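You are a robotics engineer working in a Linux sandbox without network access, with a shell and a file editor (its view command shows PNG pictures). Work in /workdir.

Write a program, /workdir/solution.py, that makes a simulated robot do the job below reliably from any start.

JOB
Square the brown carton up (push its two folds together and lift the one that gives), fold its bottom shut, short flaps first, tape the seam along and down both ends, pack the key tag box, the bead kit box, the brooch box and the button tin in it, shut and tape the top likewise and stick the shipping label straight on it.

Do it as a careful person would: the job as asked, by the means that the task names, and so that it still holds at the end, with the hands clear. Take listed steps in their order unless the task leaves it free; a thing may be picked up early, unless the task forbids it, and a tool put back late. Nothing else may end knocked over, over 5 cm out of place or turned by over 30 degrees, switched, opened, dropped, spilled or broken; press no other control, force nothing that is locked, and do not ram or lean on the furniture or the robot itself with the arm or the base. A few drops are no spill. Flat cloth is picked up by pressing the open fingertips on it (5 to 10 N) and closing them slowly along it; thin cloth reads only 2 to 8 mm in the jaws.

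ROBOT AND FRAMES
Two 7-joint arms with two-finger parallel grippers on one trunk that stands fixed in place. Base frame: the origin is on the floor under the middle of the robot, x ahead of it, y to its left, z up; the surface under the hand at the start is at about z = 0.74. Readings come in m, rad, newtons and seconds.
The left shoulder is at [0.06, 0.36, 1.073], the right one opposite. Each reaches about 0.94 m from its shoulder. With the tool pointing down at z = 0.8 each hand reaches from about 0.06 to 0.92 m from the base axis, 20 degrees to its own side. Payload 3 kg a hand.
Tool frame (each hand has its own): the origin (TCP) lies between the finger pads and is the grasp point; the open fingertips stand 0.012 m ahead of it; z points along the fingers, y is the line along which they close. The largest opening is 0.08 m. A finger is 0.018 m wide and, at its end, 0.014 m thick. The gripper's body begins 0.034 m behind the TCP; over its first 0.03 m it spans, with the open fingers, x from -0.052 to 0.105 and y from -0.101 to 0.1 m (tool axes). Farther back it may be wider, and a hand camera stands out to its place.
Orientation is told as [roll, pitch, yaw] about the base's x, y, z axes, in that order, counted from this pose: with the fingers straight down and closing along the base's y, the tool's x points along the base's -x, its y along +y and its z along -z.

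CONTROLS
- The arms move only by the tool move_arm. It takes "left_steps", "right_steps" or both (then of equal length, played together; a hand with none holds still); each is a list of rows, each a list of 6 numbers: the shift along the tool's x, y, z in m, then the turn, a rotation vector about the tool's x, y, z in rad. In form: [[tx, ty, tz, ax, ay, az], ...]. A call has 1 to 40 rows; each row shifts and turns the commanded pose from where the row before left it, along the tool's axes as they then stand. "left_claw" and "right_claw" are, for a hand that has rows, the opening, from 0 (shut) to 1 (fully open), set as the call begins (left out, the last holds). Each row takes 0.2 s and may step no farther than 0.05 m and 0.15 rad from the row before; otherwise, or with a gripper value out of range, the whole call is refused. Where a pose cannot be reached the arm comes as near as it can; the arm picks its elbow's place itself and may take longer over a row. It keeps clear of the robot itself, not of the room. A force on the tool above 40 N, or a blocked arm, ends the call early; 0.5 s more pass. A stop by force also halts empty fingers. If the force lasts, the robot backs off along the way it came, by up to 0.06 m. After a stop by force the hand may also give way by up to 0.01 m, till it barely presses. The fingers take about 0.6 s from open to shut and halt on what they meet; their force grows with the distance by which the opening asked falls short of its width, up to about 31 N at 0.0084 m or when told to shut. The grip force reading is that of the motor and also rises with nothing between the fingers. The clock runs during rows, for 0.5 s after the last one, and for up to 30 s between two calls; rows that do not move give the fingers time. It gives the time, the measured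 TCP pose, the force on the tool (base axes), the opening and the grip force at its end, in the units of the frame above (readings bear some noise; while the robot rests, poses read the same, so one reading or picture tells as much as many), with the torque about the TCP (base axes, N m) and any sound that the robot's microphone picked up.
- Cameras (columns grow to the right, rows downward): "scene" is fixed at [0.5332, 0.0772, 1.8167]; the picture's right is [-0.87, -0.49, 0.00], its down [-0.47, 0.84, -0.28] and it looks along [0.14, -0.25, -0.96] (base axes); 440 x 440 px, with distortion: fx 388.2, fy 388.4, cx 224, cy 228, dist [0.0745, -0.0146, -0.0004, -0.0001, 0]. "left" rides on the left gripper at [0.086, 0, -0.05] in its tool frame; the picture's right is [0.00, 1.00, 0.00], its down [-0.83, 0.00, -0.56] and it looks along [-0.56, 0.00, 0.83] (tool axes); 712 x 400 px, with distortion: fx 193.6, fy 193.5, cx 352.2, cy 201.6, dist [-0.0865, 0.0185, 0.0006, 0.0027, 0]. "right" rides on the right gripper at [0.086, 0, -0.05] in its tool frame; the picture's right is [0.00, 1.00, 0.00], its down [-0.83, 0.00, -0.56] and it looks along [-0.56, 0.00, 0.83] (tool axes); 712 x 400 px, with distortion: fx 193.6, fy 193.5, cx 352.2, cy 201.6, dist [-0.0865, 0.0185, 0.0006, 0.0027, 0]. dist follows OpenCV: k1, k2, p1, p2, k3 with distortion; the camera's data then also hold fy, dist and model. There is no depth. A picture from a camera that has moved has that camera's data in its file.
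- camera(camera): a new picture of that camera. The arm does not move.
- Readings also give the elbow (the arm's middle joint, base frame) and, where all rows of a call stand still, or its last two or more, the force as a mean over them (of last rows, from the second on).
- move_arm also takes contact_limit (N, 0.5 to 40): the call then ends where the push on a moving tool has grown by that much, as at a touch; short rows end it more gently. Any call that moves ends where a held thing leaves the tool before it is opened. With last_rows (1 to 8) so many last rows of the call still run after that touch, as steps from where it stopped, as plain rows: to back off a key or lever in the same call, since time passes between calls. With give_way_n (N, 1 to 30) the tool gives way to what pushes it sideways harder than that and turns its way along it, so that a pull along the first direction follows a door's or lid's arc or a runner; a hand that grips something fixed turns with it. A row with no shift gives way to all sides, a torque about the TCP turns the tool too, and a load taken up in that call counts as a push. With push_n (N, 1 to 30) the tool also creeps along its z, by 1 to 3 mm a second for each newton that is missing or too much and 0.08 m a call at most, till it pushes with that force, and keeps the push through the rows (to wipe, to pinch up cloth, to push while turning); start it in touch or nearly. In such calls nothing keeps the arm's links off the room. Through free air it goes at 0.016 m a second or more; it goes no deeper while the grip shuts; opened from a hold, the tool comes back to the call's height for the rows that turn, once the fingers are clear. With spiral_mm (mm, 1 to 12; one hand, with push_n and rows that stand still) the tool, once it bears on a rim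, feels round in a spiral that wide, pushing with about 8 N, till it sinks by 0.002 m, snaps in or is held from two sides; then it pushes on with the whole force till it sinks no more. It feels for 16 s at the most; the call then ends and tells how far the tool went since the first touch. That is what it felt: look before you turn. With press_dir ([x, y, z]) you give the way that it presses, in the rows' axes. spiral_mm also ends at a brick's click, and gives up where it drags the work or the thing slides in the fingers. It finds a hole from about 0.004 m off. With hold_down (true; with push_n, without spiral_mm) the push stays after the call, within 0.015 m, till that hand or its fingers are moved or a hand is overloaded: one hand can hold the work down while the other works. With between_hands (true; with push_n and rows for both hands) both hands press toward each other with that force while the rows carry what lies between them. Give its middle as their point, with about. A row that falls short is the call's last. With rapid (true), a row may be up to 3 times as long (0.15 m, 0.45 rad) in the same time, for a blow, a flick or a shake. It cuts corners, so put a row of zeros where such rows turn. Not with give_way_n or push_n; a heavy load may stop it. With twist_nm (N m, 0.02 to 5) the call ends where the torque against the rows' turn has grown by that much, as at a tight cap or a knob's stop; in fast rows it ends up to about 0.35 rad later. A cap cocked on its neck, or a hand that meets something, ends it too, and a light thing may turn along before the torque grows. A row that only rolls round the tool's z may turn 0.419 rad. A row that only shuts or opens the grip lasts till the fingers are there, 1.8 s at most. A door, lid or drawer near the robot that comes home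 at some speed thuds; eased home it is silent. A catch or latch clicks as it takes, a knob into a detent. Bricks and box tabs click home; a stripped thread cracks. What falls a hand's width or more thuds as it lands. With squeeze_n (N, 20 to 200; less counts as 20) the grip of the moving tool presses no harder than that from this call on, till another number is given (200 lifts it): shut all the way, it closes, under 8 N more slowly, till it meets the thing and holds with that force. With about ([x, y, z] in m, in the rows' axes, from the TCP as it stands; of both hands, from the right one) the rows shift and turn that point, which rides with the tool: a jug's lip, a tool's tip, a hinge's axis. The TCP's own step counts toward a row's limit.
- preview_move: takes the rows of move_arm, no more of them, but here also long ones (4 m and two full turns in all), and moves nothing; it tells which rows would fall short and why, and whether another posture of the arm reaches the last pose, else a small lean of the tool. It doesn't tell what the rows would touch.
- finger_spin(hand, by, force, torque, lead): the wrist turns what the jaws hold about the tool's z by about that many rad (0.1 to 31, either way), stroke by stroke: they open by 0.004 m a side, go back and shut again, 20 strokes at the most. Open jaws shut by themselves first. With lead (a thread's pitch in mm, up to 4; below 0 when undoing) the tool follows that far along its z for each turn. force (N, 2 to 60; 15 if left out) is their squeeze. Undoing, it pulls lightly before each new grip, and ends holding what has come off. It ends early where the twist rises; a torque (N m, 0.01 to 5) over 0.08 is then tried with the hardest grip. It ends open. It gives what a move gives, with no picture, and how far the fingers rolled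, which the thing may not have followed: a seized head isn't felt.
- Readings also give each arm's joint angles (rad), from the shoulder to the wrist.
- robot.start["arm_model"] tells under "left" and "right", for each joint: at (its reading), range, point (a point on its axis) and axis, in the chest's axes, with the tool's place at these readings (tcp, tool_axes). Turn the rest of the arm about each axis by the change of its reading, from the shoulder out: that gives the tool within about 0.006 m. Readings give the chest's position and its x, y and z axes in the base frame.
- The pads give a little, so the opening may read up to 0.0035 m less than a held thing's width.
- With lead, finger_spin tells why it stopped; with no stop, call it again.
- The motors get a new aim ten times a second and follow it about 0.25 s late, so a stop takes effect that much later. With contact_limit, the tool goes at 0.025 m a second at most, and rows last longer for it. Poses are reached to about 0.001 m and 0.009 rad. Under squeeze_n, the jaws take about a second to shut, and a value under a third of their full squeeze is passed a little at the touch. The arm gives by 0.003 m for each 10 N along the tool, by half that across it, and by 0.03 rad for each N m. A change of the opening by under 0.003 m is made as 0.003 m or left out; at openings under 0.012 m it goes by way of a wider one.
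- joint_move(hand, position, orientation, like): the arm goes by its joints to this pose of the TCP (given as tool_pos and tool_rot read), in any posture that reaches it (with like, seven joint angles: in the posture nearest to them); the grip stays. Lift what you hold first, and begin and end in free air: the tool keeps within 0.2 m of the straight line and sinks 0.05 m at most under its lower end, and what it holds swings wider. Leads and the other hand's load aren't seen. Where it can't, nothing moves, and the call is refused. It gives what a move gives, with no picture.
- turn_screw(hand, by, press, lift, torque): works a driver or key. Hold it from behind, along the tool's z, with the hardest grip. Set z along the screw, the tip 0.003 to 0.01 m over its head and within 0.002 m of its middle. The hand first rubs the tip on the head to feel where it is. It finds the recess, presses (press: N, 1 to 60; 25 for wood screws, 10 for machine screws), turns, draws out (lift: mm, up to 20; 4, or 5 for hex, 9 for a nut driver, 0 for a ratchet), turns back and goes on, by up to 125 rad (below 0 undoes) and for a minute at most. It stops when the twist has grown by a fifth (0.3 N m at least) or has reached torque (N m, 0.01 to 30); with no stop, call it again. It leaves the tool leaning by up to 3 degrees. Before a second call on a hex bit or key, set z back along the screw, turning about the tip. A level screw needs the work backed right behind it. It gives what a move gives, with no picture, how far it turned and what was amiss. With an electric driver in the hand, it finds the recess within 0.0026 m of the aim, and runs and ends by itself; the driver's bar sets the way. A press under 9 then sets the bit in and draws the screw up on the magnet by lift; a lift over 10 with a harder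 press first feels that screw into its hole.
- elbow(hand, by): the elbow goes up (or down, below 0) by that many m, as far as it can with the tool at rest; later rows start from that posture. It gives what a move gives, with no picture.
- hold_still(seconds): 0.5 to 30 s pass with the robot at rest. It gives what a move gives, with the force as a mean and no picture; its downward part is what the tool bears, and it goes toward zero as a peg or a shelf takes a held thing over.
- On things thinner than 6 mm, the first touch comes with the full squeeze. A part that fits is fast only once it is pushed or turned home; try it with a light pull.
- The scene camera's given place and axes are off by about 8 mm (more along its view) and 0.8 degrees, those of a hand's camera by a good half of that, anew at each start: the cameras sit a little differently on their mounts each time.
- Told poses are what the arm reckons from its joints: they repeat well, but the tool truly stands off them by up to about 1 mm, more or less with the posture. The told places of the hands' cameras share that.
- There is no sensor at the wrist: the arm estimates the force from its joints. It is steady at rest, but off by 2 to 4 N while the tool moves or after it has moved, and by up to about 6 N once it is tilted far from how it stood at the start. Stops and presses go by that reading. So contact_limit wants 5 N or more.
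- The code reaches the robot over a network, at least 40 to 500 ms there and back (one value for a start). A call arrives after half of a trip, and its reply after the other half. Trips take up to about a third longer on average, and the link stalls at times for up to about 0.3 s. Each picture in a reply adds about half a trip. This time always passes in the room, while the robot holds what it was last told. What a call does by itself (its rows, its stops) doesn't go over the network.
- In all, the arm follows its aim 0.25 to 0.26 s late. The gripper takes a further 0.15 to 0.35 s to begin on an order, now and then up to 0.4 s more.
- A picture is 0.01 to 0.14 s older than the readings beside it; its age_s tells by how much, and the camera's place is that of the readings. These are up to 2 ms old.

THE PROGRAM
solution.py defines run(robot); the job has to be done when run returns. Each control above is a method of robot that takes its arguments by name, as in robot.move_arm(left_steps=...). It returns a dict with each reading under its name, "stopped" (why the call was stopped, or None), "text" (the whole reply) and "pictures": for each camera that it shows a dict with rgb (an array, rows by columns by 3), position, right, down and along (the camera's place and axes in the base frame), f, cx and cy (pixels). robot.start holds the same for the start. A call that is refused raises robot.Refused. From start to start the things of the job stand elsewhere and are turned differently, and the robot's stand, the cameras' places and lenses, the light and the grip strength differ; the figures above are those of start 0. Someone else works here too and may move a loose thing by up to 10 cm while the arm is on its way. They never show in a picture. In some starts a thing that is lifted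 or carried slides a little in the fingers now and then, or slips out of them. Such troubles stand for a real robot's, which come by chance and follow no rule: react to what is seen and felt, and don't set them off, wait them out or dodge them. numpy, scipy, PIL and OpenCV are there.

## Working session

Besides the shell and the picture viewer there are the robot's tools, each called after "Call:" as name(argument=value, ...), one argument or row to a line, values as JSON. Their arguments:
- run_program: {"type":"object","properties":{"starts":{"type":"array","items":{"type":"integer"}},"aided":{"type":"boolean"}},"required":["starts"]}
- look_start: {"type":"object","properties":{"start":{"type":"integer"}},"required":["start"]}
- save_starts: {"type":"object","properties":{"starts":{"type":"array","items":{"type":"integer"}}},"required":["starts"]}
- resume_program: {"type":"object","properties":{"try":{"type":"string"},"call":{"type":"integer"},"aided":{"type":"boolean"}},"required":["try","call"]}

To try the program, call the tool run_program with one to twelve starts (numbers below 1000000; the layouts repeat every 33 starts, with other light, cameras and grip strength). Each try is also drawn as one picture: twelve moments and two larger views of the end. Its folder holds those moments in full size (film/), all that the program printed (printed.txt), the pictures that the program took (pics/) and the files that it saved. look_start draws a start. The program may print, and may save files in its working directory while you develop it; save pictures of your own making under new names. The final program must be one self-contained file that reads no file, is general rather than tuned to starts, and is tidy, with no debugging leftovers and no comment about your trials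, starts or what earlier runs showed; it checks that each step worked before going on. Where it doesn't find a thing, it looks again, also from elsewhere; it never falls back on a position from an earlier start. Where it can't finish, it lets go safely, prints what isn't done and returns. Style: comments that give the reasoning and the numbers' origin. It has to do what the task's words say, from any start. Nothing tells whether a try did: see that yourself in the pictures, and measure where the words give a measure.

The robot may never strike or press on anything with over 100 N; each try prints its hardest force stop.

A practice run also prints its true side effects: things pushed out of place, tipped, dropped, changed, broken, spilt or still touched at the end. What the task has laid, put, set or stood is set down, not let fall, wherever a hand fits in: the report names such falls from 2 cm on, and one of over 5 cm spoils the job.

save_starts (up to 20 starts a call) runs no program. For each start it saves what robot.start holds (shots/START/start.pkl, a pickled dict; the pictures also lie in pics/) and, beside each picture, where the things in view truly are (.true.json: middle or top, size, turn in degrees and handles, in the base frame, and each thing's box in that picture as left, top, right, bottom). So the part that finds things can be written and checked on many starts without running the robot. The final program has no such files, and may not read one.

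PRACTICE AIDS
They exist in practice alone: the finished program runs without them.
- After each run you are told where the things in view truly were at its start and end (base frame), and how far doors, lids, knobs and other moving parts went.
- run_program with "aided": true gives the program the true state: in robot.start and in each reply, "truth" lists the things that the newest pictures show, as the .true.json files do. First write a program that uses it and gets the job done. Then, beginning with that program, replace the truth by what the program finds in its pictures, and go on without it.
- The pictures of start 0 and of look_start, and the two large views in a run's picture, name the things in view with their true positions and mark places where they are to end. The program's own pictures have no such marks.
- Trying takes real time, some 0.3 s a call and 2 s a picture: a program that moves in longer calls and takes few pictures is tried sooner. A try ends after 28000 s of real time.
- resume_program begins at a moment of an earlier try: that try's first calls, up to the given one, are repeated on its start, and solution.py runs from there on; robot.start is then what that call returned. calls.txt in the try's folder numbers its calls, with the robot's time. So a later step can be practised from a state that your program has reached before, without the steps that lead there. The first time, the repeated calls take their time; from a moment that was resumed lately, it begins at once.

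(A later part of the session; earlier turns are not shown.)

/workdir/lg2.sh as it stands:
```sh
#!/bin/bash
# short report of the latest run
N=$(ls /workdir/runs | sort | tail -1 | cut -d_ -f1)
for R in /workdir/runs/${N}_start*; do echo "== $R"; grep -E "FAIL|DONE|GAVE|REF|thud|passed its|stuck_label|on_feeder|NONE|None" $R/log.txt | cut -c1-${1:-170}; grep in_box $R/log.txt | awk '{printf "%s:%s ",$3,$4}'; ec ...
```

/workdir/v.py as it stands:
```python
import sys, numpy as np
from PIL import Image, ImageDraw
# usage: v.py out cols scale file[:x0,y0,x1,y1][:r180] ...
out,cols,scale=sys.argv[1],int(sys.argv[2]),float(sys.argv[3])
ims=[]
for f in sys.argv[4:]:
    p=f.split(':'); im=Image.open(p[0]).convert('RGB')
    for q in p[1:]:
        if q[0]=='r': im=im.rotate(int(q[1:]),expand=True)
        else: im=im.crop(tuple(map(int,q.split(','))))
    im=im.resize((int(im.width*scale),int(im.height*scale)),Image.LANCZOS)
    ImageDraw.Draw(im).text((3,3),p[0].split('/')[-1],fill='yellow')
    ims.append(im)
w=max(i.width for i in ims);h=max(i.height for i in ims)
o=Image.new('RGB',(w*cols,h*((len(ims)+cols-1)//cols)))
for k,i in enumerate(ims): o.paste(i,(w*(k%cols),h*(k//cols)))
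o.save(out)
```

Call:
run_program(
  starts=[18,24,28,1,2,3],
  aided=true,
)

```text
start 18: the program ran to its end; ended at 2736 s after 1289 calls; force stops 4, the hardest at 53 N; side effects: none; picture: runs/115_start18/film.png
truly, at the start (base frame, m): key tag box middle [0.496, 0.105, 0.754], turned 123.0 degrees; brown carton inside top [0.709, -0.038, 0.818], turned -177.0 degrees; bead kit box middle [0.536, 0.214, 0.757], turned 97.0 degrees; brooch box middle [0.605, 0.191, 0.756], turned 95.0 degrees; button tin middle [0.641, 0.284, 0.754], turned -106.0 degrees; shipping label middle [0.76, 0.14, 0.815], turned -90.0 degrees; brown carton back top flap middle [0.566, -0.178, 0.751], turned to 0.0 degrees (shut 90.0, open 0.0); brown carton back wall middle [0.562, -0.089, 0.751], turned to 178.0 degrees (shut 90.0, open 0.0); brown carton back bottom flap middle [0.557, 0.0, 0.751], turned to 0.0 degrees (shut 90.0, open 0.0); brown carton right bottom flap middle [0.522, -0.006, 0.744], turned to -0.0 degrees (shut 90.0, open 0.0); brown carton front top flap middle [0.715, -0.171, 0.742], turned to 0.0 degrees (shut 90.0, open 0.0); label feeder middle [0.786, 0.14, 0.777], turned -90.0 degrees; brown carton left top flap middle [0.75, -0.165, 0.748], turned to 0.0 degrees (shut 90.0, open 0.0); brown carton left wall middle [0.746, -0.08, 0.748], turned to 2.0 degrees (shut 90.0, open 0.0); brown carton front bottom flap middle [0.707, 0.007, 0.742], turned to 0.0 degrees (shut 90.0, open 0.0); red tape gun middle [0.639, -0.456, 0.769], turned 10.0 degrees
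truly, at the end (base frame, m): brown carton middle [0.629, -0.077, 0.792], turned -39.0 degrees; shipping label middle [0.557, -0.161, 0.845], turned -129.0 degrees
truly, parts that move: brown carton back top flap turns from 90 (shut) to 0 (open) degrees: 0 at the start, -1.3 to 90.4 on the way, 90.2 at the end; brown carton back wall turns from 90 (shut) to 0 (open) degrees: 178 at the start, 45 to 178 on the way, 90.1 at the end; brown carton back bottom flap turns from 90 (shut) to 0 (open) degrees: 0 at the start, -1 to 90.3 on the way, 90 at the end; brown carton right bottom flap turns from 90 (shut) to 0 (open) degrees: -0 at the start, -0.1 to 150.3 on the way, 89.7 at the end; brown carton front top flap turns from 90 (shut) to 0 (open) degrees: 0 at the start, -128 to 90.4 on the way, 90.2 at the end; brown carton left top flap turns from 90 (shut) to 0 (open) degrees: 0 at the start, 0 to 149.6 on the way, 89.9 at the end; brown carton left wall turns from 90 (shut) to 0 (open) degrees: 2 at the start, 2 to 135 on the way, 89.9 at the end; brown carton front bottom flap turns from 90 (shut) to 0 (open) degrees: 0 at the start, 0 to 90.3 on the way, 90 at the end
Trouble in making room: stopped in row 15 (left hand): the force on the tool passed its limit at 40 N (the rea
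Trouble in squaring the carton up: stopped in row 3 (right hand): the force on the tool passed its limit at 40
Trouble in taping the top: what was held has left the hand
Trouble in taping the top: what was held has left the hand
Trouble in taping the top: stopped in row 5 (right hand): the force on the tool passed its limit at 53 N (the 
Trouble in taping the top: what was held has left the hand
Trouble in taping the top: what was held has left the hand
Trouble in labelling: stopped in row 1 (left hand): the force on the tool passed its limit at 40 N (the readin

start 24: the program ran to its end; ended at 817 s after 392 calls; force stops 0; side effects: order carton left top is still touched; picture: runs/115_start24/film.png
truly, at the start (base frame, m): brown carton middle [0.699, -0.113, 0.742], turned -114.0 degrees; key tag box middle [0.556, 0.239, 0.754], turned -166.0 degrees; brown carton inside top [0.658, -0.095, 0.818], turned -114.0 degrees; bead kit box middle [0.554, 0.092, 0.757], turned 32.0 degrees; brooch box middle [0.767, 0.21, 0.756], turned -55.0 degrees; button tin middle [0.699, 0.064, 0.754], turned -104.0 degrees; shipping label middle [0.858, 0.01, 0.815], turned -71.0 degrees; brown carton back bottom flap middle [0.556, -0.213, 0.751], turned to 0.0 degrees (shut 90.0, open 0.0); brown carton back wall middle [0.637, -0.25, 0.751], turned to 178.0 degrees (shut 90.0, open 0.0); brown carton front bottom flap middle [0.618, -0.077, 0.742], turned to 0.0 degrees (shut 90.0, open 0.0); brown carton back top flap middle [0.718, -0.287, 0.751], turned to 0.0 degrees (shut 90.0, open 0.0); brown carton left bottom flap middle [0.636, -0.046, 0.748], turned to 0.0 degrees (shut 90.0, open 0.0); brown carton left wall middle [0.713, -0.081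, 0.748], turned to 2.0 degrees (shut 90.0, open 0.0); brown carton front top flap middle [0.78, -0.15, 0.742], turned to 0.0 degrees (shut 90.0, open 0.0); red tape gun middle [0.689, -0.485, 0.769], turned 23.0 degrees; brown carton left top flap middle [0.791, -0.116, 0.748], turned to 0.0 degrees (shut 90.0, open 0.0)
truly, at the end (base frame, m): brown carton middle [0.535, -0.105, 0.792], turned 94.0 degrees; key tag box middle [0.556, 0.239, 0.754], turned -166.0 degrees; bead kit box middle [0.547, 0.34, 0.757], turned 0.0 degrees; brooch box middle [0.767, 0.21, 0.756], turned -55.0 degrees; button tin middle [0.664, 0.279, 0.754], turned -134.0 degrees; shipping label middle [0.858, 0.01, 0.815], turned -71.0 degrees; brown carton left top flap middle [0.619, -0.212, 0.877], turned to -0.0 degrees (shut 90.0, open 0.0); brown carton left wall middle [0.619, -0.212, 0.792], turned to 90.5 degrees (shut 90.0, open 0.0); brown carton back top flap middle [0.688, -0.096, 0.881], turned to -0.3 degrees (shut 90.0, open 0.0); brown carton front top flap middle [0.535, -0.105, 0.881], turned to 0.8 degrees (shut 90.0, open 0.0); brown carton left bottom flap middle [0.617, -0.174, 0.746], turned to 89.9 degrees (shut 90.0, open 0.0); brown carton back wall middle [0.688, -0.096, 0.792], turned to 89.5 degrees (shut 90.0, open 0.0); brown carton back bottom flap middle [0.65, -0.099, 0.742], turned to 90.1 degrees (shut 90.0, open 0.0); brown carton front bottom flap middle [0.573, -0.103, 0.742], turned to 90.2 degrees (shut 90.0, open 0.0); brown carton right top flap middle [0.604, 0.011, 0.877], turned to 0.0 degrees (shut 90.0, open 0.0); brown carton right bottom flap middle [0.606, -0.027, 0.746], turned to 89.9 degrees (shut 90.0, open 0.0)
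truly, parts that move: brown carton back bottom flap turns from 90 (shut) to 0 (open) degrees: 0 at the start, -1.1 to 90.3 on the way, 90.1 at the end; brown carton back wall turns from 90 (shut) to 0 (open) degrees: 178 at the start, 45 to 178 on the way, 89.5 at the end; brown carton front bottom flap turns from 90 (shut) to 0 (open) degrees: 0 at the start, 0 to 90.3 on the way, 90.2 at the end; brown carton back top flap turns from 90 (shut) to 0 (open) degrees: 0 at the start, -0.5 to 3 on the way, -0.3 at the end; brown carton left bottom flap turns from 90 (shut) to 0 (open) degrees: 0 at the start, 0 to 152.5 on the way, 89.9 at the end; brown carton left wall turns from 90 (shut) to 0 (open) degrees: 2 at the start, 2 to 135 on the way, 90.5 at the end; brown carton front top flap turns from 90 (shut) to 0 (open) degrees: 0 at the start, -1.2 to 1.9 on the way, 0.8 at the end; brown carton left top flap turns from 90 (shut) to 0 (open) degrees: 0 at the start, -0.1 to 0.3 on the way, -0 at the end
Trouble in packing: the left arm finds no way
Trouble in packing: the left arm finds no way
GAVE UP packing Hindered('the left arm finds no way')

start 28: the program ran to its end; ended at 870 s after 552 calls; force stops 0; side effects: key tag box was let fall 5 cm into its place; picture: runs/115_start28/film.png
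truly, at the start (base frame, m): brown carton middle [0.755, -0.244, 0.742], turned -84.0 degrees; key tag box middle [0.609, -0.012, 0.754], turned 138.0 degrees; brown carton inside top [0.711, -0.248, 0.818], turned -84.0 degrees; bead kit box middle [0.638, 0.109, 0.757], turned -98.0 degrees; brooch box middle [0.73, 0.141, 0.756], turned -125.0 degrees; button tin middle [0.732, -0.053, 0.754], turned -153.0 degrees; shipping label middle [0.855, 0.085, 0.815], turned -119.0 degrees; brown carton back bottom flap middle [0.682, -0.402, 0.751], turned to 0.0 degrees (shut 90.0, open 0.0); brown carton front bottom flap middle [0.667, -0.253, 0.742], turned to 0.0 degrees (shut 90.0, open 0.0); brown carton left bottom flap middle [0.667, -0.217, 0.748], turned to 0.0 degrees (shut 90.0, open 0.0); label feeder middle [0.878, 0.072, 0.777], turned -119.0 degrees; brown carton back wall middle [0.771, -0.393, 0.751], turned to 178.0 degrees (shut 90.0, open 0.0); brown carton left wall middle [0.752, -0.209, 0.748], turned to 2.0 degrees (shut 90.0, open 0.0); brown carton back top flap middle [0.859, -0.384, 0.751], turned to 0.0 degrees (shut 90.0, open 0.0)
truly, at the end (base frame, m): brown carton middle [0.755, -0.244, 0.742], turned -84.0 degrees; key tag box middle [0.726, 0.159, 0.754], turned 180.0 degrees; brown carton inside top [0.711, -0.248, 0.818], turned -84.0 degrees; bead kit box middle [0.638, 0.109, 0.757], turned -98.0 degrees; brooch box middle [0.632, 0.259, 0.756], turned -90.0 degrees; button tin middle [0.727, 0.26, 0.754], turned -153.0 degrees; shipping label middle [0.855, 0.085, 0.815], turned -119.0 degrees; label feeder middle [0.878, 0.072, 0.777], turned -119.0 degrees; brown carton left wall middle [0.752, -0.209, 0.748], turned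 to 2.0 degrees (shut 90.0, open 0.0); brown carton left top flap middle [0.836, -0.2, 0.748], turned to 0.0 degrees (shut 90.0, open 0.0); brown carton left bottom flap middle [0.667, -0.217, 0.748], turned to 0.0 degrees (shut 90.0, open 0.0); brown carton front top flap middle [0.844, -0.235, 0.742], turned to 0.0 degrees (shut 90.0, open 0.0); brown carton front bottom flap middle [0.667, -0.253, 0.742], turned to 0.0 degrees (shut 90.0, open 0.0)
truly, parts that move: brown carton back bottom flap turns from 90 (shut) to 0 (open) degrees: 0 at the start, 0 to 0 on the way, 0 at the end; brown carton front bottom flap turns from 90 (shut) to 0 (open) degrees: 0 at the start, 0 to 0 on the way, 0 at the end; brown carton left bottom flap turns from 90 (shut) to 0 (open) degrees: 0 at the start, 0 to 0 on the way, 0 at the end; brown carton back wall turns from 90 (shut) to 0 (open) degrees: 178 at the start, 178 to 178 on the way, 178 at the end; brown carton left wall turns from 90 (shut) to 0 (open) degrees: 2 at the start, 2 to 2 on the way, 2 at the end; brown carton back top flap turns from 90 (shut) to 0 (open) degrees: 0 at the start, 0 to 0 on the way, 0 at the end; brown carton right bottom flap turns from 90 (shut) to 0 (open) degrees: -0 at the start, -0 to -0 on the way, -0 at the end; brown carton front top flap turns from 90 (shut) to 0 (open) degrees: 0 at the start, 0 to 0 on the way, 0 at the end
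Trouble in making room: the flat carton does not come to its place
Trouble in making room: what was held has left the hand
Trouble in making room: what was held has left the hand
Trouble in making room: the flat carton does not come to its place
Trouble in making room: what was held has left the hand
Trouble in making room: what was held has left the hand
GAVE UP making room Trouble('the flat carton does not come to its place')

start 1: the program ran to its end; ended at 1885 s after 748 calls; force stops 0; side effects: none; picture: runs/115_start1/film.png
truly, at the start (base frame, m): brown carton middle [0.634, -0.112, 0.742], turned -68.0 degrees; key tag box middle [0.692, 0.117, 0.754], turned 17.0 degrees; brown carton inside top [0.592, -0.129, 0.818], turned -68.0 degrees; bead kit box middle [0.558, 0.233, 0.757], turned 63.0 degrees; brooch box middle [0.58, 0.118, 0.756], turned -141.0 degrees; button tin middle [0.818, 0.276, 0.754], turned -49.0 degrees; shipping label middle [0.86, 0.084, 0.815], turned -86.0 degrees; brown carton back bottom flap middle [0.606, -0.284, 0.751], turned to 0.0 degrees (shut 90.0, open 0.0); brown carton front bottom flap middle [0.551, -0.145, 0.742], turned to 0.0 degrees (shut 90.0, open 0.0); brown carton left bottom flap middle [0.542, -0.111, 0.748], turned to 0.0 degrees (shut 90.0, open 0.0); brown carton back wall middle [0.689, -0.252, 0.751], turned to 178.0 degrees (shut 90.0, open 0.0); brown carton left wall middle [0.621, -0.08, 0.748], turned to 2.0 degrees (shut 90.0, open 0.0); brown carton back top flap middle [0.772, -0.219, 0.751], turned to 0.0 degrees (shut 90.0, open 0.0); red tape gun middle [0.682, -0.465, 0.769], turned 4.0 degrees; brown carton front top flap middle [0.717, -0.08, 0.742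], turned to 0.0 degrees (shut 90.0, open 0.0); brown carton left top flap middle [0.7, -0.048, 0.748], turned to 0.0 degrees (shut 90.0, open 0.0)
truly, at the end (base frame, m): brown carton middle [0.625, -0.077, 0.792], turned -39.0 degrees; shipping label middle [0.56, -0.164, 0.845], turned -129.0 degrees
truly, parts that move: brown carton back bottom flap turns from 90 (shut) to 0 (open) degrees: 0 at the start, -0.4 to 90.3 on the way, 90 at the end; brown carton front bottom flap turns from 90 (shut) to 0 (open) degrees: 0 at the start, 0 to 90.3 on the way, 90 at the end; brown carton left bottom flap turns from 90 (shut) to 0 (open) degrees: 0 at the start, 0 to 151.5 on the way, 89.7 at the end; brown carton back wall turns from 90 (shut) to 0 (open) degrees: 178 at the start, 45 to 178 on the way, 89.9 at the end; brown carton left wall turns from 90 (shut) to 0 (open) degrees: 2 at the start, 2 to 135 on the way, 90.1 at the end; brown carton back top flap turns from 90 (shut) to 0 (open) degrees: 0 at the start, -1.1 to 90.4 on the way, 90.2 at the end; brown carton front top flap turns from 90 (shut) to 0 (open) degrees: 0 at the start, -127.2 to 90.4 on the way, 90.2 at the end; brown carton left top flap turns from 90 (shut) to 0 (open) degrees: 0 at the start, -0.8 to 149 on the way, 89.9 at the end
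Trouble in packing: the left hand fell short

start 2: the program ran to its end; ended at 967 s after 467 calls; force stops 0; side effects: none; picture: runs/115_start2/film.png
truly, at the start (base frame, m): brown carton middle [0.661, -0.155, 0.742], turned -60.0 degrees; key tag box middle [0.599, 0.08, 0.754], turned -76.0 degrees; brown carton inside top [0.622, -0.177, 0.818], turned -60.0 degrees; bead kit box middle [0.647, 0.27, 0.757], turned 99.0 degrees; brooch box middle [0.834, 0.202, 0.756], turned 87.0 degrees; button tin middle [0.717, 0.073, 0.754], turned -156.0 degrees; shipping label middle [0.852, 0.069, 0.815], turned -110.0 degrees; brown carton back bottom flap middle [0.66, -0.329, 0.751], turned to 0.0 degrees (shut 90.0, open 0.0); brown carton front bottom flap middle [0.584, -0.2, 0.742], turned to 0.0 degrees (shut 90.0, open 0.0); brown carton left bottom flap middle [0.57, -0.167, 0.748], turned to 0.0 degrees (shut 90.0, open 0.0); brown carton back wall middle [0.736, -0.284, 0.751], turned to 178.0 degrees (shut 90.0, open 0.0); brown carton left wall middle [0.643, -0.124, 0.748], turned to 2.0 degrees (shut 90.0, open 0.0); brown carton left top flap middle [0.717, -0.082, 0.748], turned to 0.0 degrees (shut 90.0, open 0.0); brown carton back top flap middle [0.813, -0.24, 0.751], turned to 0.0 degrees (shut 90.0, open 0.0); brown carton front top flap middle [0.738, -0.11, 0.742], turned to 0.0 degrees (shut 90.0, open 0.0); label feeder middle [0.877, 0.06, 0.777], turned -110.0 degrees
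truly, at the end (base frame, m): brown carton middle [0.545, -0.114, 0.792], turned 92.0 degrees; key tag box middle [0.744, 0.299, 0.754], turned 0.0 degrees; brown carton inside top [0.621, -0.111, 0.748], turned 92.0 degrees; bead kit box middle [0.652, -0.101, 0.761], turned 2.0 degrees; brooch box middle [0.834, 0.202, 0.756], turned 87.0 degrees; button tin middle [0.744, 0.199, 0.754], turned -152.0 degrees; shipping label middle [0.852, 0.069, 0.815], turned -110.0 degrees; brown carton back top flap middle [0.699, -0.107, 0.881], turned to -0.5 degrees (shut 90.0, open 0.0); brown carton right top flap middle [0.617, 0.001, 0.877], turned to 0.7 degrees (shut 90.0, open 0.0); brown carton front top flap middle [0.508, -0.116, 0.853], turned to -74.9 degrees (shut 90.0, open 0.0); brown carton left top flap middle [0.626, -0.223, 0.877], turned to -0.9 degrees (shut 90.0, open 0.0); brown carton right wall middle [0.617, 0.001, 0.792], turned to 89.6 degrees (shut 90.0, open 0.0); brown carton back wall middle [0.698, -0.107, 0.792], turned to 90.4 degrees (shut 90.0, open 0.0); brown carton left wall middle [0.626, -0.222, 0.792], turned to 89.6 degrees (shut 90.0, open 0.0); brown carton front bottom flap middle [0.583, -0.113, 0.742], turned to 90.0 degrees (shut 90.0, open 0.0); brown carton right bottom flap middle [0.619, -0.037, 0.745], turned to 89.7 degrees (shut 90.0, open 0.0)
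truly, parts that move: brown carton back bottom flap turns from 90 (shut) to 0 (open) degrees: 0 at the start, -1.5 to 90.3 on the way, 90 at the end; brown carton front bottom flap turns from 90 (shut) to 0 (open) degrees: 0 at the start, 0 to 90.3 on the way, 90 at the end; brown carton left bottom flap turns from 90 (shut) to 0 (open) degrees: 0 at the start, 0 to 148.5 on the way, 89.7 at the end; brown carton back wall turns from 90 (shut) to 0 (open) degrees: 178 at the start, 45 to 178 on the way, 90.4 at the end; brown carton left wall turns from 90 (shut) to 0 (open) degrees: 2 at the start, 2 to 135 on the way, 89.6 at the end; brown carton left top flap turns from 90 (shut) to 0 (open) degrees: 0 at the start, -1.2 to 0 on the way, -0.9 at the end; brown carton back top flap turns from 90 (shut) to 0 (open) degrees: 0 at the start, -0.5 to 2.9 on the way, -0.5 at the end; brown carton front top flap turns from 90 (shut) to 0 (open) degrees: 0 at the start, -127.1 to 2.1 on the way, -74.9 at the end
Trouble in packing: the left hand fell short
Trouble in packing: the brooch box is out of reach
GAVE UP packing Trouble('the brooch box is out of reach')

start 3: the program ran to its end; ended at 1620 s after 751 calls; force stops 2, the hardest at 42 N; side effects: none; picture: runs/115_start3/film.png
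truly, at the start (base frame, m): brown carton middle [0.631, -0.115, 0.742], turned -113.0 degrees; key tag box middle [0.579, 0.136, 0.754], turned -80.0 degrees; brown carton inside top [0.589, -0.098, 0.818], turned -113.0 degrees; bead kit box middle [0.465, 0.003, 0.757], turned -80.0 degrees; brooch box middle [0.55, 0.26, 0.756], turned -169.0 degrees; button tin middle [0.681, 0.151, 0.754], turned 155.0 degrees; shipping label middle [0.782, 0.137, 0.815], turned -100.0 degrees; brown carton back top flap middle [0.655, -0.287, 0.751], turned to 0.0 degrees (shut 90.0, open 0.0); brown carton back wall middle [0.573, -0.253, 0.751], turned to 178.0 degrees (shut 90.0, open 0.0); label feeder middle [0.807, 0.132, 0.777], turned -100.0 degrees; brown carton front top flap middle [0.713, -0.149, 0.742], turned to 0.0 degrees (shut 90.0, open 0.0); brown carton back bottom flap middle [0.491, -0.219, 0.751], turned to 0.0 degrees (shut 90.0, open 0.0); brown carton left top flap middle [0.722, -0.115, 0.748], turned to 0.0 degrees (shut 90.0, open 0.0); brown carton left wall middle [0.644, -0.083, 0.748], turned to 2.0 degrees (shut 90.0, open 0.0); brown carton front bottom flap middle [0.549, -0.081, 0.742], turned to 0.0 degrees (shut 90.0, open 0.0); red tape gun middle [0.67, -0.445, 0.769], turned 17.0 degrees
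truly, at the end (base frame, m): brown carton middle [0.626, -0.077, 0.792], turned -38.0 degrees; shipping label middle [0.556, -0.161, 0.845], turned -128.0 degrees
truly, parts that move: brown carton back top flap turns from 90 (shut) to 0 (open) degrees: 0 at the start, -1.3 to 90.3 on the way, 90.2 at the end; brown carton back wall turns from 90 (shut) to 0 (open) degrees: 178 at the start, 45 to 178 on the way, 90 at the end; brown carton front top flap turns from 90 (shut) to 0 (open) degrees: 0 at the start, -127.3 to 90.4 on the way, 90.1 at the end; brown carton back bottom flap turns from 90 (shut) to 0 (open) degrees: 0 at the start, -0.3 to 90.3 on the way, 90 at the end; brown carton left top flap turns from 90 (shut) to 0 (open) degrees: 0 at the start, -0.1 to 142.4 on the way, 89.9 at the end; brown carton left wall turns from 90 (shut) to 0 (open) degrees: 2 at the start, 2 to 135 on the way, 90 at the end; brown carton front bottom flap turns from 90 (shut) to 0 (open) degrees: 0 at the start, 0 to 90.3 on the way, 90 at the end; brown carton left bottom flap turns from 90 (shut) to 0 (open) degrees: 0 at the start, 0 to 147.9 on the way, 89.7 at the end
Trouble in folding the top: stopped in row 2 (right hand): the force on the tool passed its limit at 40 N (the
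```

```bash
cd /workdir && ./lg2.sh 200 | grep -v "^$" | cut -c1-220; grep -H "mounts" runs/115*/log.txt | sed 's/mounts.*front/front/' | cut -c1-110; grep -h "^STEP 2" runs/115*/log.txt
```

```text
== /workdir/runs/115_start1
FAILED packing Hindered('the left hand fell short') arrive:309 < move:290 < put_in:1731 < pack:1696 < watched:1964
  CHECK#724 on_feeder False 0.42
  CHECK#746 find_stuck_label off [0.005 -0] 1.0 s0.68
DONE t1885
bead:0 broo:0 key:0 butt:10 bead:1001 broo:275 key:0 butt:0 broo:1147 key:0 butt:0 key:1051 butt:10 butt:5 butt:1003 
0.09 0.05 0.27 1.00 1.00 1.00 0.05 0.09 0.27 1.00 1.00 1.00 
[0.7 0.7 -0.6] tilt 90 [1.2 0.9 -0.5] tilt 90 [-0.1 1.4 -1] tilt 90 [-0.4 1.2 -1.4] tilt 90 [0.7 1.9 -1.5] tilt 90 [0.1 0.9 -0.8] tilt 90 [0.3 1.4 -0.7] tilt 90 [0.3 0.8 -0.3] tilt 90 
0 19 69 95 108 158 306 350 499 549 698 
== /workdir/runs/115_start18
#52 t102  L [0.519 0.441 0.786] F[-1.1 -1.3 2.4] w0.0473 >> stopped in row 15 (left hand): the force on the tool passed its limit at 40 N (the readings are from after the stop); the commanded pose is 
FAILED making room Trouble('stopped in row 15 (left hand): the force on the tool passed its limit at 40 N (the readings are from after the  arrive:307 < move:290 < put_aside:1338 < make_room:1223 < wa
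  SEE#58 good bead kit box at None NONE s0.00
#112 t222  L [0.556 0.116 0.753] F[-0.8 -1.8 1.4] w0.0399 R [0.551 -0.291 0.753] F[1 0.8 1.6] w0.0398 >> stopped in row 3 (right hand): the force on the tool passed its limit at 40 N (the readings are
FAILED squaring the carton up Trouble('stopped in row 3 (right hand): the force on the tool passed its limit at 40 N (the readings are from after the  arrive:307 < move:290 < square_up:1374 < watched:
FAILED taping the top Slipped('what was held has left the hand') arrive:305 < move:290 < take_gun:1549 < tape:1522 < watched:1964
FAILED taping the top Slipped('what was held has left the hand') arrive:305 < move:290 < take_gun:1549 < tape:1522 < watched:1964
  SEE#798 fallen NONE s0.37 true ([0.639, -0.475, 0.768], -92.0, 174)
#813 t1778  R [0.669 -0.406 0.784] F[-1 -0.8 -1.8] w0.0800 >> stopped in row 5 (right hand): the force on the tool passed its limit at 53 N (the readings are from after the stop); the commanded pose i
FAILED taping the top Trouble('stopped in row 5 (right hand): the force on the tool passed its limit at 53 N (the readings are from after the  arrive:307 < move:290 < grip_gun:1553 < fetch_gun:1612 < 
  SEE#837 fallen NONE s0.37 true ([0.663, -0.495, 0.767], -96.0, 174)
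  SEE#847 fallen NONE s0.31 true ([0.67, -0.493, 0.768], -97.0, 174)
  SEE#859 fallen NONE s0.38 true ([0.679, -0.49, 0.767], -99.0, 176)
  SEE#868 fallen NONE s0.29 true ([0.686, -0.49, 0.767], -100.0, 176)
FAILED taping the top Slipped('what was held has left the hand') arrive:305 < move:290 < fetch_gun:1613 < tape:1509 < watched:1964
  SEE#1047 fallen NONE s0.26 true ([0.688, -0.524, 0.767], -90.0, 176)
FAILED taping the top Slipped('what was held has left the hand') arrive:305 < move:290 < fetch_gun:1613 < tape:1509 < watched:1964
  SEE#1110 fallen NONE s0.62 true ([0.574, -0.378, 0.789], -13.0, 90)
#1245 t2634  L [0.716 0.14 0.837] F[0 -1.9 -2.3] w0.0004 >> stopped in row 1 (left hand): the force on the tool passed its limit at 40 N (the readings are from after the stop); the commanded pose is n
FAILED labelling Trouble('stopped in row 1 (left hand): the force on the tool passed its limit at 40 N (the readings are from after the s arrive:307 < move:290 < grip:318 < lay_label:1778 < stick_labe
  CHECK#1263 on_feeder False 0.44
  CHECK#1286 find_stuck_label off [-0.004 -0.002] 0.7 s0.71
DONE t2736
bead:0 broo:0 key:0 butt:45 bead:816 broo:436 key:0 butt:20 broo:1233 key:0 butt:5 key:975 butt:16 butt:1045 
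0.09 0.09 0.27 1.00 1.00 1.00 0.00 0.05 0.05 0.14 0.27 1.00 1.00 0.18 1.00 1.00 
[1.4 1.9 -0.2] tilt 90 [0.9 1.1 -0.4] tilt 90 [0.8 0.7 -0.8] tilt 90 [1.1 0.6 -0.4] tilt 90 [0.2 1 -0.2] tilt 90 [0.2 1.6 -0.2] tilt 89 [-0.1 1 -0.3] tilt 90 [0.6 1 -0.4] tilt 90 
0 19 103 142 156 207 356 399 522 574 1220 
== /workdir/runs/115_start2
FAILED packing Hindered('the left hand fell short') arrive:309 < move:290 < bend_near_flap:1676 < pack:1689 < watched:1964
FAILED packing Trouble('the brooch box is out of reach') plan:1302 < approach:1114 < pick:1304 < put_in:1730 < pack:1696
FAILED packing Trouble('the brooch box is out of reach') plan:1302 < approach:1114 < pick:1304 < put_in:1730 < pack:1696
GAVE UP
bead:0 broo:0 key:0 butt:758 bead:885 broo:359 key:0 butt:217 broo:332 key:0 butt:649 
0.09 0.00 0.00 0.73 0.18 1.00 1.00 1.00 
[0.3 0.6 -1.3] tilt 90 [0.4 0.8 -0.9] tilt 90 [0.6 0.3 -0.9] tilt 90 [1.2 0.8 -0.8] tilt 90 [-0.2 0.9 -0.6] tilt 89 [0.1 1 -1] tilt 90 
0 19 57 82 95 145 340 383 
== /workdir/runs/115_start24
  REFUSED joint_move it found no way there; nothing moved
FAILED packing Hindered('the left arm finds no way') swing:327 < prepare:360 < bend_near_flap:1675 < pack:1689 < watched:1964
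  REFUSED joint_move it found no way there; nothing moved
FAILED packing Hindered('the left arm finds no way') swing:327 < prepare:360 < bend_near_flap:1675 < pack:1689 < watched:1964
  REFUSED joint_move it found no way there; nothing moved
FAILED packing Hindered('the left arm finds no way') swing:327 < prepare:360 < bend_near_flap:1675 < pack:1689 < watched:1964
GAVE UP
0.09 0.09 0.45 1.00 1.00 1.00 
[1.9 -0.2 -2.1] tilt 90 [2.3 0.3 -1.9] tilt 90 [2.4 0.1 -1.8] tilt 90 [2.8 0.5 -1.3] tilt 90 
0 19 58 84 98 148 295 339 
== /workdir/runs/115_start28
FAILED making room Trouble('the flat carton does not come to its place') make_room:1228 < watched:1964
FAILED making room Slipped('what was held has left the hand') arrive:305 < move:290 < pick:1311 < put_aside:1332 < make_room:1223
FAILED making room Slipped('what was held has left the hand') arrive:305 < move:290 < pick:1311 < put_aside:1332 < make_room:1223
FAILED making room Trouble('the flat carton does not come to its place') make_room:1228 < watched:1964
FAILED making room Slipped('what was held has left the hand') arrive:305 < move:290 < pick:1311 < put_aside:1332 < make_room:1223
FAILED making room Slipped('what was held has left the hand') arrive:305 < move:290 < pick:1311 < put_aside:1332 < make_room:1223
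FAILED making room Trouble('the flat carton does not come to its place') make_room:1228 < watched:1964
GAVE UP
0 19 
== /workdir/runs/115_start3
#42 t82  L [0.479 0.34 0.762] F[-3.7 2 -1.2] w0.0439 >> stopped in row 5 (left hand): the force on the tool passed its limit at 42 N (the readings are from after the stop); the commanded pose is now t
#530 t1133  R [0.49 -0.065 0.927] F[-2.7 -1.2 0.2] w0.0498 >> stopped in row 2 (right hand): the force on the tool passed its limit at 40 N (the readings are from after the stop); the commanded pose i
FAILED folding the top Trouble('stopped in row 2 (right hand): the force on the tool passed its limit at 40 N (the readings are from after the  arrive:307 < move:290 < stroke:1451 < fold:1442 < watche
  CHECK#725 on_feeder False 0.49
  CHECK#748 find_stuck_label off [-0.003 -0.001] 0.9 s0.61
DONE t1620
bead:0 broo:0 key:0 butt:0 bead:1037 broo:201 key:0 butt:0 broo:965 key:0 butt:0 key:1066 butt:0 butt:989 
0.09 0.09 0.27 1.00 1.00 1.00 0.00 0.00 0.27 1.00 1.00 1.00 
[1.1 0.5 -0.8] tilt 90 [0.7 1.2 -0.3] tilt 89 [0.7 0.2 -1.2] tilt 90 [0.8 1 -0.5] tilt 90 [1.3 1.2 -0.9] tilt 90 [0.7 0.4 -0.9] tilt 90 [0.9 0.4 -0.8] tilt 90 [0.7 1.2 -0.4] tilt 89 
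0 19 71 98 114 166 314 361 484 551 699 
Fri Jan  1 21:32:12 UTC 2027
runs/115_start1/log.txt:  front 0.465 [1.03 -0.242 0.098]
runs/115_start18/log.txt:  front 0.420 [0.95 -0.182 0.208]
runs/115_start2/log.txt:  front 0.515
runs/115_start24/log.txt:  front 0.465 [1.04 -0.117 0.208]
runs/115_start28/log.txt:  front 0.515
runs/115_start3/log.txt:  front 0.420 [1.025 -0.12 0.21]
STEP 2 squaring the carton up call 69 t154 site [0.6 -0.1]
STEP 2 squaring the carton up call 103 t206 site [0.55 -0.09]
STEP 2 squaring the carton up call 57 t111 site [0.62 -0.11]
STEP 2 squaring the carton up call 58 t115 site [0.61 -0.1]
STEP 2 squaring the carton up call 71 t139 site [0.57 -0.07]
```

```bash
cd /workdir && sed -n '/^#4[4-9] /,/^#6[0-9] /p' runs/115_start18/log.txt | cut -c1-260 | head -30; echo; grep -B6 -A4 "^#42 " runs/115_start3/log.txt | cut -c1-330; ls runs/115_start18/pics | grep scene; ls runs/115_start3/pics | grep scene
```

```text
#44 t85  L [0.639 0.38 0.822] F[-0.2 -1.2 1.4] w0.0580 
#45 t90  L [0.536 0.212 1.1] F[1.3 0.1 1.8] w0.0580 
#46 t92  L [0.535 0.212 0.843] F[-0.8 0.4 1.7] w0.0800 
  SEE#47 good bead kit box at [0.535 0.213 -83.05] e -0.8 -1.1 -0.1 s1.00
#48 t94  L [0.536 0.213 0.798] F[1.3 0.3 2.9] w0.0651 
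#49 t95  L [0.536 0.213 0.768] F[0.2 -0.5 3.2] w0.0651 
#50 t97  L [0.535 0.213 0.768] F[-0.4 0 2.6] w0.0473 
#51 t99  L [0.536 0.213 0.829] F[-0.1 -1.6 -0.5] w0.0473 
#52 t102  L [0.519 0.441 0.786] F[-1.1 -1.3 2.4] w0.0473 >> stopped in row 15 (left hand): the force on the tool passed its limit at 40 N (the readings are from after the stop); the commanded pose is now the measured one
FAILED making room Trouble('stopped in row 15 (left hand): the force on the tool passed its limit at 40 N (the readings are from after the  arrive:307 < move:290 < put_aside:1338 < make_room:1223 < watched:1964
  TRUTH#53  bbf=0 rbf=-0
#54 t104  L [0.52 0.441 0.786] F[-0.8 -1.3 2.1] w0.0616 
#55 t106  L [0.52 0.44 0.877] F[0.8 -1.5 -1.2] w0.0616 
#56 t111  L [0.537 0.212 1.1] F[1 1.8 0.8] w0.0616 
#57 t114  L [0.536 0.213 0.844] F[-0.2 -1.1 2.9] w0.0796 
  SEE#58 good bead kit box at None NONE s0.00
#59 t118  L [0.433 0.362 1.101] F[-0.3 -0.7 1] w0.0796 
#60 t120  L [0.432 0.362 1.052] F[-0.8 1.1 0.3] w0.0796 

  SEE#36 good key tag box at [0.579 0.136 -80.039] e 0.1 -0.4 -0.0 s1.00
#37 t72  L [0.58 0.135 0.792] F[-1.5 2.4 -1.5] w0.0611 
#38 t74  L [0.579 0.136 0.762] F[-5 1 -1.5] w0.0611 
#39 t75  L [0.58 0.136 0.762] F[-1.8 1.3 -1.3] w0.0439 
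#40 t77  L [0.579 0.136 0.822] F[-2.3 1 -2] w0.0439 
#41 t80  L [0.48 0.34 0.774] F[-2 0.8 -0.4] w0.0439 
#42 t82  L [0.479 0.34 0.762] F[-3.7 2 -1.2] w0.0439 >> stopped in row 5 (left hand): the force on the tool passed its limit at 42 N (the readings are from after the stop); the commanded pose is now the measured one
#43 t84  L [0.479 0.339 0.762] F[-3.6 0.2 0] w0.0581 
#44 t85  L [0.479 0.34 0.822] F[-3.1 0.8 -2.9] w0.0581 
#45 t88  L [0.48 0.342 1.1] F[-1.2 1.4 -1.7] w0.0581 
#46 t90 joint_move L [0.68 0.15 1.1] F[-4.5 0.6 -1.1] w0.0581 q[0.18 0.15 0.18 1.91 -0.21 0.78 0.49] 
000_scene.json
000_scene.png
067_scene.json
067_scene.png
1093_scene.json
1093_scene.png
1157_scene.json
1157_scene.png
1315_scene.json
1315_scene.png
139_scene.json
139_scene.png
661_scene.json
661_scene.png
815_scene.json
815_scene.png
877_scene.json
877_scene.png
000_scene.json
000_scene.png
587_scene.json
587_scene.png
```

```bash
cd /workdir && ls runs/115_start18/pics | sort -n | grep png | sed -n 15,30p | tr '\n' ' '; python3 v.py tmp/a.png 2 1.6 runs/115_start18/pics/067_scene.png runs/115_start3/pics/000_scene.png
```

```text
077_left.png 082_left.png 098_left.png 099_right.png 110_left.png 111_right.png 117_left.png 118_right.png 126_left.png 127_right.png 133_left.png 134_right.png 139_scene.png 148_left.png 149_right.png 171_left.png 
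```

View /workdir/tmp/a.png

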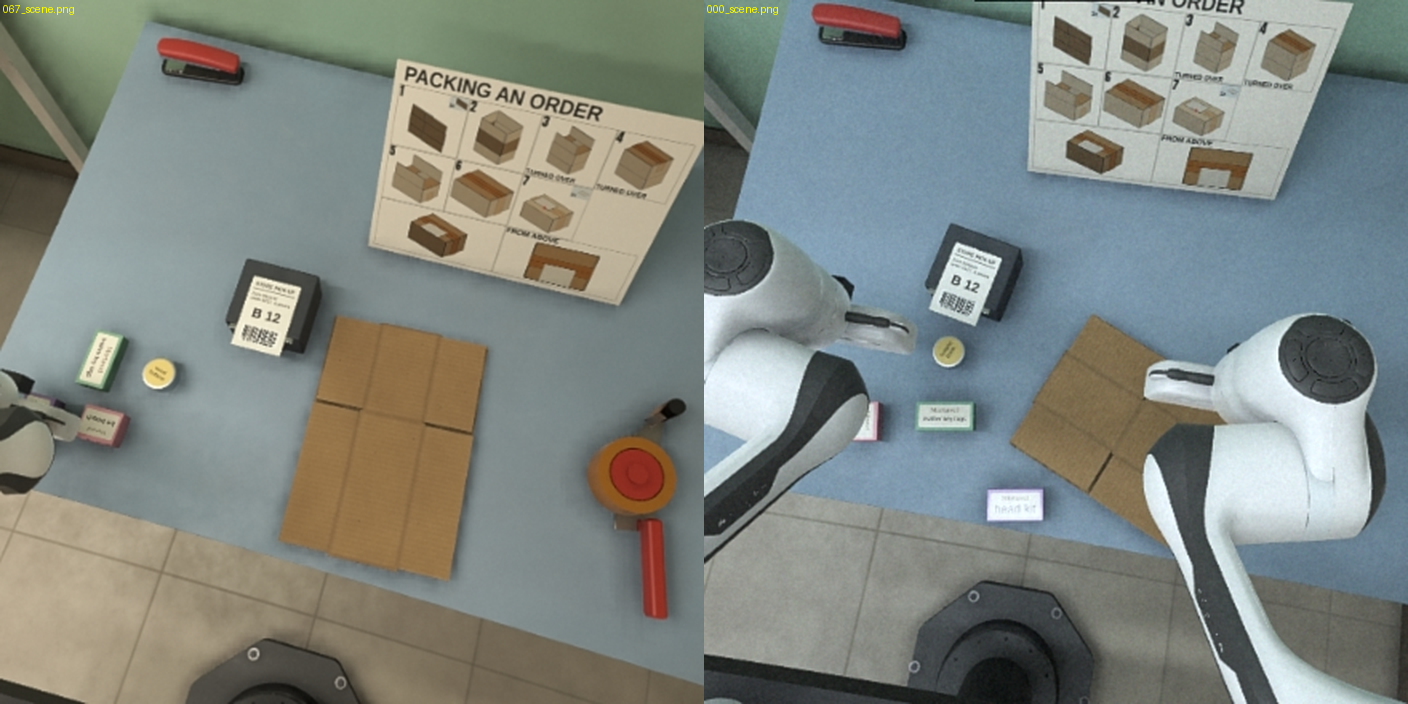

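```bash
cd /workdir && S=runs/115_start18/solution.py; for n in 1374 1451 1731 1675 1676 1778; do sed -n ${n}p $S; done; grep -B4 -A8 "^#112 " runs/115_start18/log.txt | cut -c1-200; echo; grep -B12 -A3 "^#530 " runs/115_start3/log.txt | cut -c1-230; echo; grep -B8 -A3 "^#1245 " runs/115_start18/log.txt | cut -c1-200
```

```text
        move(fold_poses(flat, 0, 0.007), step=0.004)
        move({'right': path[0]}, step=0.01)
        move({'left': [raised(self.arms.aim['left'], way[0][2, 3] - self.arms.aim['left'][2, 3])] + way[:2]}, step=0.03)
        self.arms.prepare('left', there + back)
        move({'left': there[0]}, opening={'left': opening}, step=0.03)
        self.arms.grip({'left': 0}, squeeze_n=200)
#107 t216  L [0.557 0.118 0.852] F[0 -0.8 0.1] w0.0800 R [0.55 -0.295 0.852] F[0 -1.2 -0.2] w0.0798 
  SEE#109 flat at [0.555 -0.088 -90.737] e 0.2 -0.7 1.3 s0.61
#110 t220  L [0.556 0.12 0.756] F[0.1 -1.2 1.3] w0.0399 R [0.551 -0.295 0.756] F[-0.7 0.3 -0.1] w0.0398 
#111 t221  L [0.556 0.119 0.753] F[0.5 -0.7 3.7] w0.0399 R [0.551 -0.295 0.752] F[-1.2 -0.6 0.9] w0.0398 
#112 t222  L [0.556 0.116 0.753] F[-0.8 -1.8 1.4] w0.0399 R [0.551 -0.291 0.753] F[1 0.8 1.6] w0.0398 >> stopped in row 3 (right hand): the force on the tool passed its limit at 40 N (the readings are
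FAILED squaring the carton up Trouble('stopped in row 3 (right hand): the force on the tool passed its limit at 40 N (the readings are from after the  arrive:307 < move:290 < square_up:1374 < watched:
  TRUTH#113  btf=0 bw=178 fbf=0 lbf=0 ltf=0 lw=2 rbf=-0 rtf=-0 rw=2 carton [0.557, -0.012, 0.742] yaw -92.0 tilt 0
#114 t224  L [0.557 0.117 0.753] F[-0.9 -2 1.9] w0.0539 
#115 t226  L [0.556 0.117 0.842] F[0.5 0.3 -0.5] w0.0539 
#116 t228  R [0.551 -0.292 0.753] F[-0.3 0.3 -0.4] w0.0539 
#117 t230  R [0.551 -0.291 0.842] F[-0.1 0.8 -0.4] w0.0539 
#118 t232  R [0.55 -0.295 1.1] F[-0.8 -1.1 1.1] w0.0539 
#119 t235  L [0.558 0.12 1.1] F[1.5 -0.3 1.8] w0.0539 

#516 t1106  R [0.485 -0.228 1.107] F[-0.9 -1.4 -0.3] w0.0799 
  SEE#518 box at [0.59 -0.077 -95.29] skew -1 flaps [88 89 -3 -17] e -0.5 -1.3 -1.1 s0.68 true z0.792 [84 84 -1 -18] walls [90 90]
#519 t1111  R [0.644 -0.096 1.099] F[-0.7 -0.9 -0.3] w0.0799 
#520 t1112  R [0.669 -0.084 0.947] F[-0.4 -1.8 -1.5] w0.0498 
#521 t1113  R [0.669 -0.085 0.931] F[-2.1 -2 6.1] w0.0498 
#522 t1117  R [0.592 -0.077 0.856] F[-0.7 -1.5 5] w0.0495 
#523 t1119  R [0.63 -0.081 0.942] F[-1.2 0.7 -1] w0.0498 
#524 t1124  R [0.486 -0.227 1.106] F[-1.7 0.6 -0.9] w0.0498 
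#525 t1125  R [0.486 -0.227 1.106] F[-2.1 0.6 -0.5] w0.0799 
  SEE#527 box at [0.594 -0.076 -95.26] skew -1 flaps [85 86 45 -17] e -0.3 -0.5 -1.6 s0.68 true z0.792 [87 86 45 -18] walls [90 90]
#528 t1130  R [0.513 -0.068 1.1] F[-0.7 -0.5 -1.1] w0.0799 
#529 t1132  R [0.491 -0.065 0.943] F[-1.4 0.1 -0.2] w0.0498 
#530 t1133  R [0.49 -0.065 0.927] F[-2.7 -1.2 0.2] w0.0498 >> stopped in row 2 (right hand): the force on the tool passed its limit at 40 N (the readings are from after the stop); the commanded pose is now the measured one
FAILED folding the top Trouble('stopped in row 2 (right hand): the force on the tool passed its limit at 40 N (the readings are from after the  arrive:307 < move:290 < stroke:1451 < fold:1442 < watched:1964
  TRUTH#531  bbf=90 btf=45 bw=90 fbf=90 ftf=-18 lbf=90 ltf=87 lw=90 rbf=90 rtf=86 rw=90 carton [0.518, -0.068, 0.792] yaw 85.0 tilt 90
#532 t1134  R [0.49 -0.065 0.927] F[-1.8 -1.1 -1] w0.0637 

#1237 t2619  R [0.58 -0.323 1.107] F[-0.4 0.8 1.8] w0.0800 
#1238 t2622 joint_move R [0.395 -0.57 1.16] F[-0.1 -0.2 0.6] w0.0800 q[0.48 -0.94 -0.89 2.36 -0.37 1.35 -1.11] 
#1239 t2623  R [0.395 -0.57 1.16] F[-0.6 -0.4 0.4] w0.0800 
#1240 t2626  L [0.659 0.138 1.1] F[0.8 -1.9 -2] w0.0800 
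#1241 t2628  L [0.659 0.138 0.952] F[1.1 -1.8 -0.6] w0.0800 
  SEE#1242 label at [0.76 0.139 -0.265] e -0.2 -0.7 -0.3 s0.95
#1243 t2630  L [0.66 0.14 0.873] F[2.1 -1.2 -0.4] w0.0499 
#1244 t2633  L [0.712 0.139 0.832] F[-1 -3.3 -1.2] w0.0499 
#1245 t2634  L [0.716 0.14 0.837] F[0 -1.9 -2.3] w0.0004 >> stopped in row 1 (left hand): the force on the tool passed its limit at 40 N (the readings are from after the stop); the commanded pose is n
FAILED labelling Trouble('stopped in row 1 (left hand): the force on the tool passed its limit at 40 N (the readings are from after the s arrive:307 < move:290 < grip:318 < lay_label:1778 < stick_labe
  TRUTH#1246  btf=90 bw=90 ftf=90 ltf=90 lw=90 rtf=90 rw=90 carton [0.629, -0.079, 0.792] yaw -39.0 tilt 90
#1247 t2636  L [0.716 0.14 0.837] F[0.7 -3.2 -2.9] w0.0144 
```

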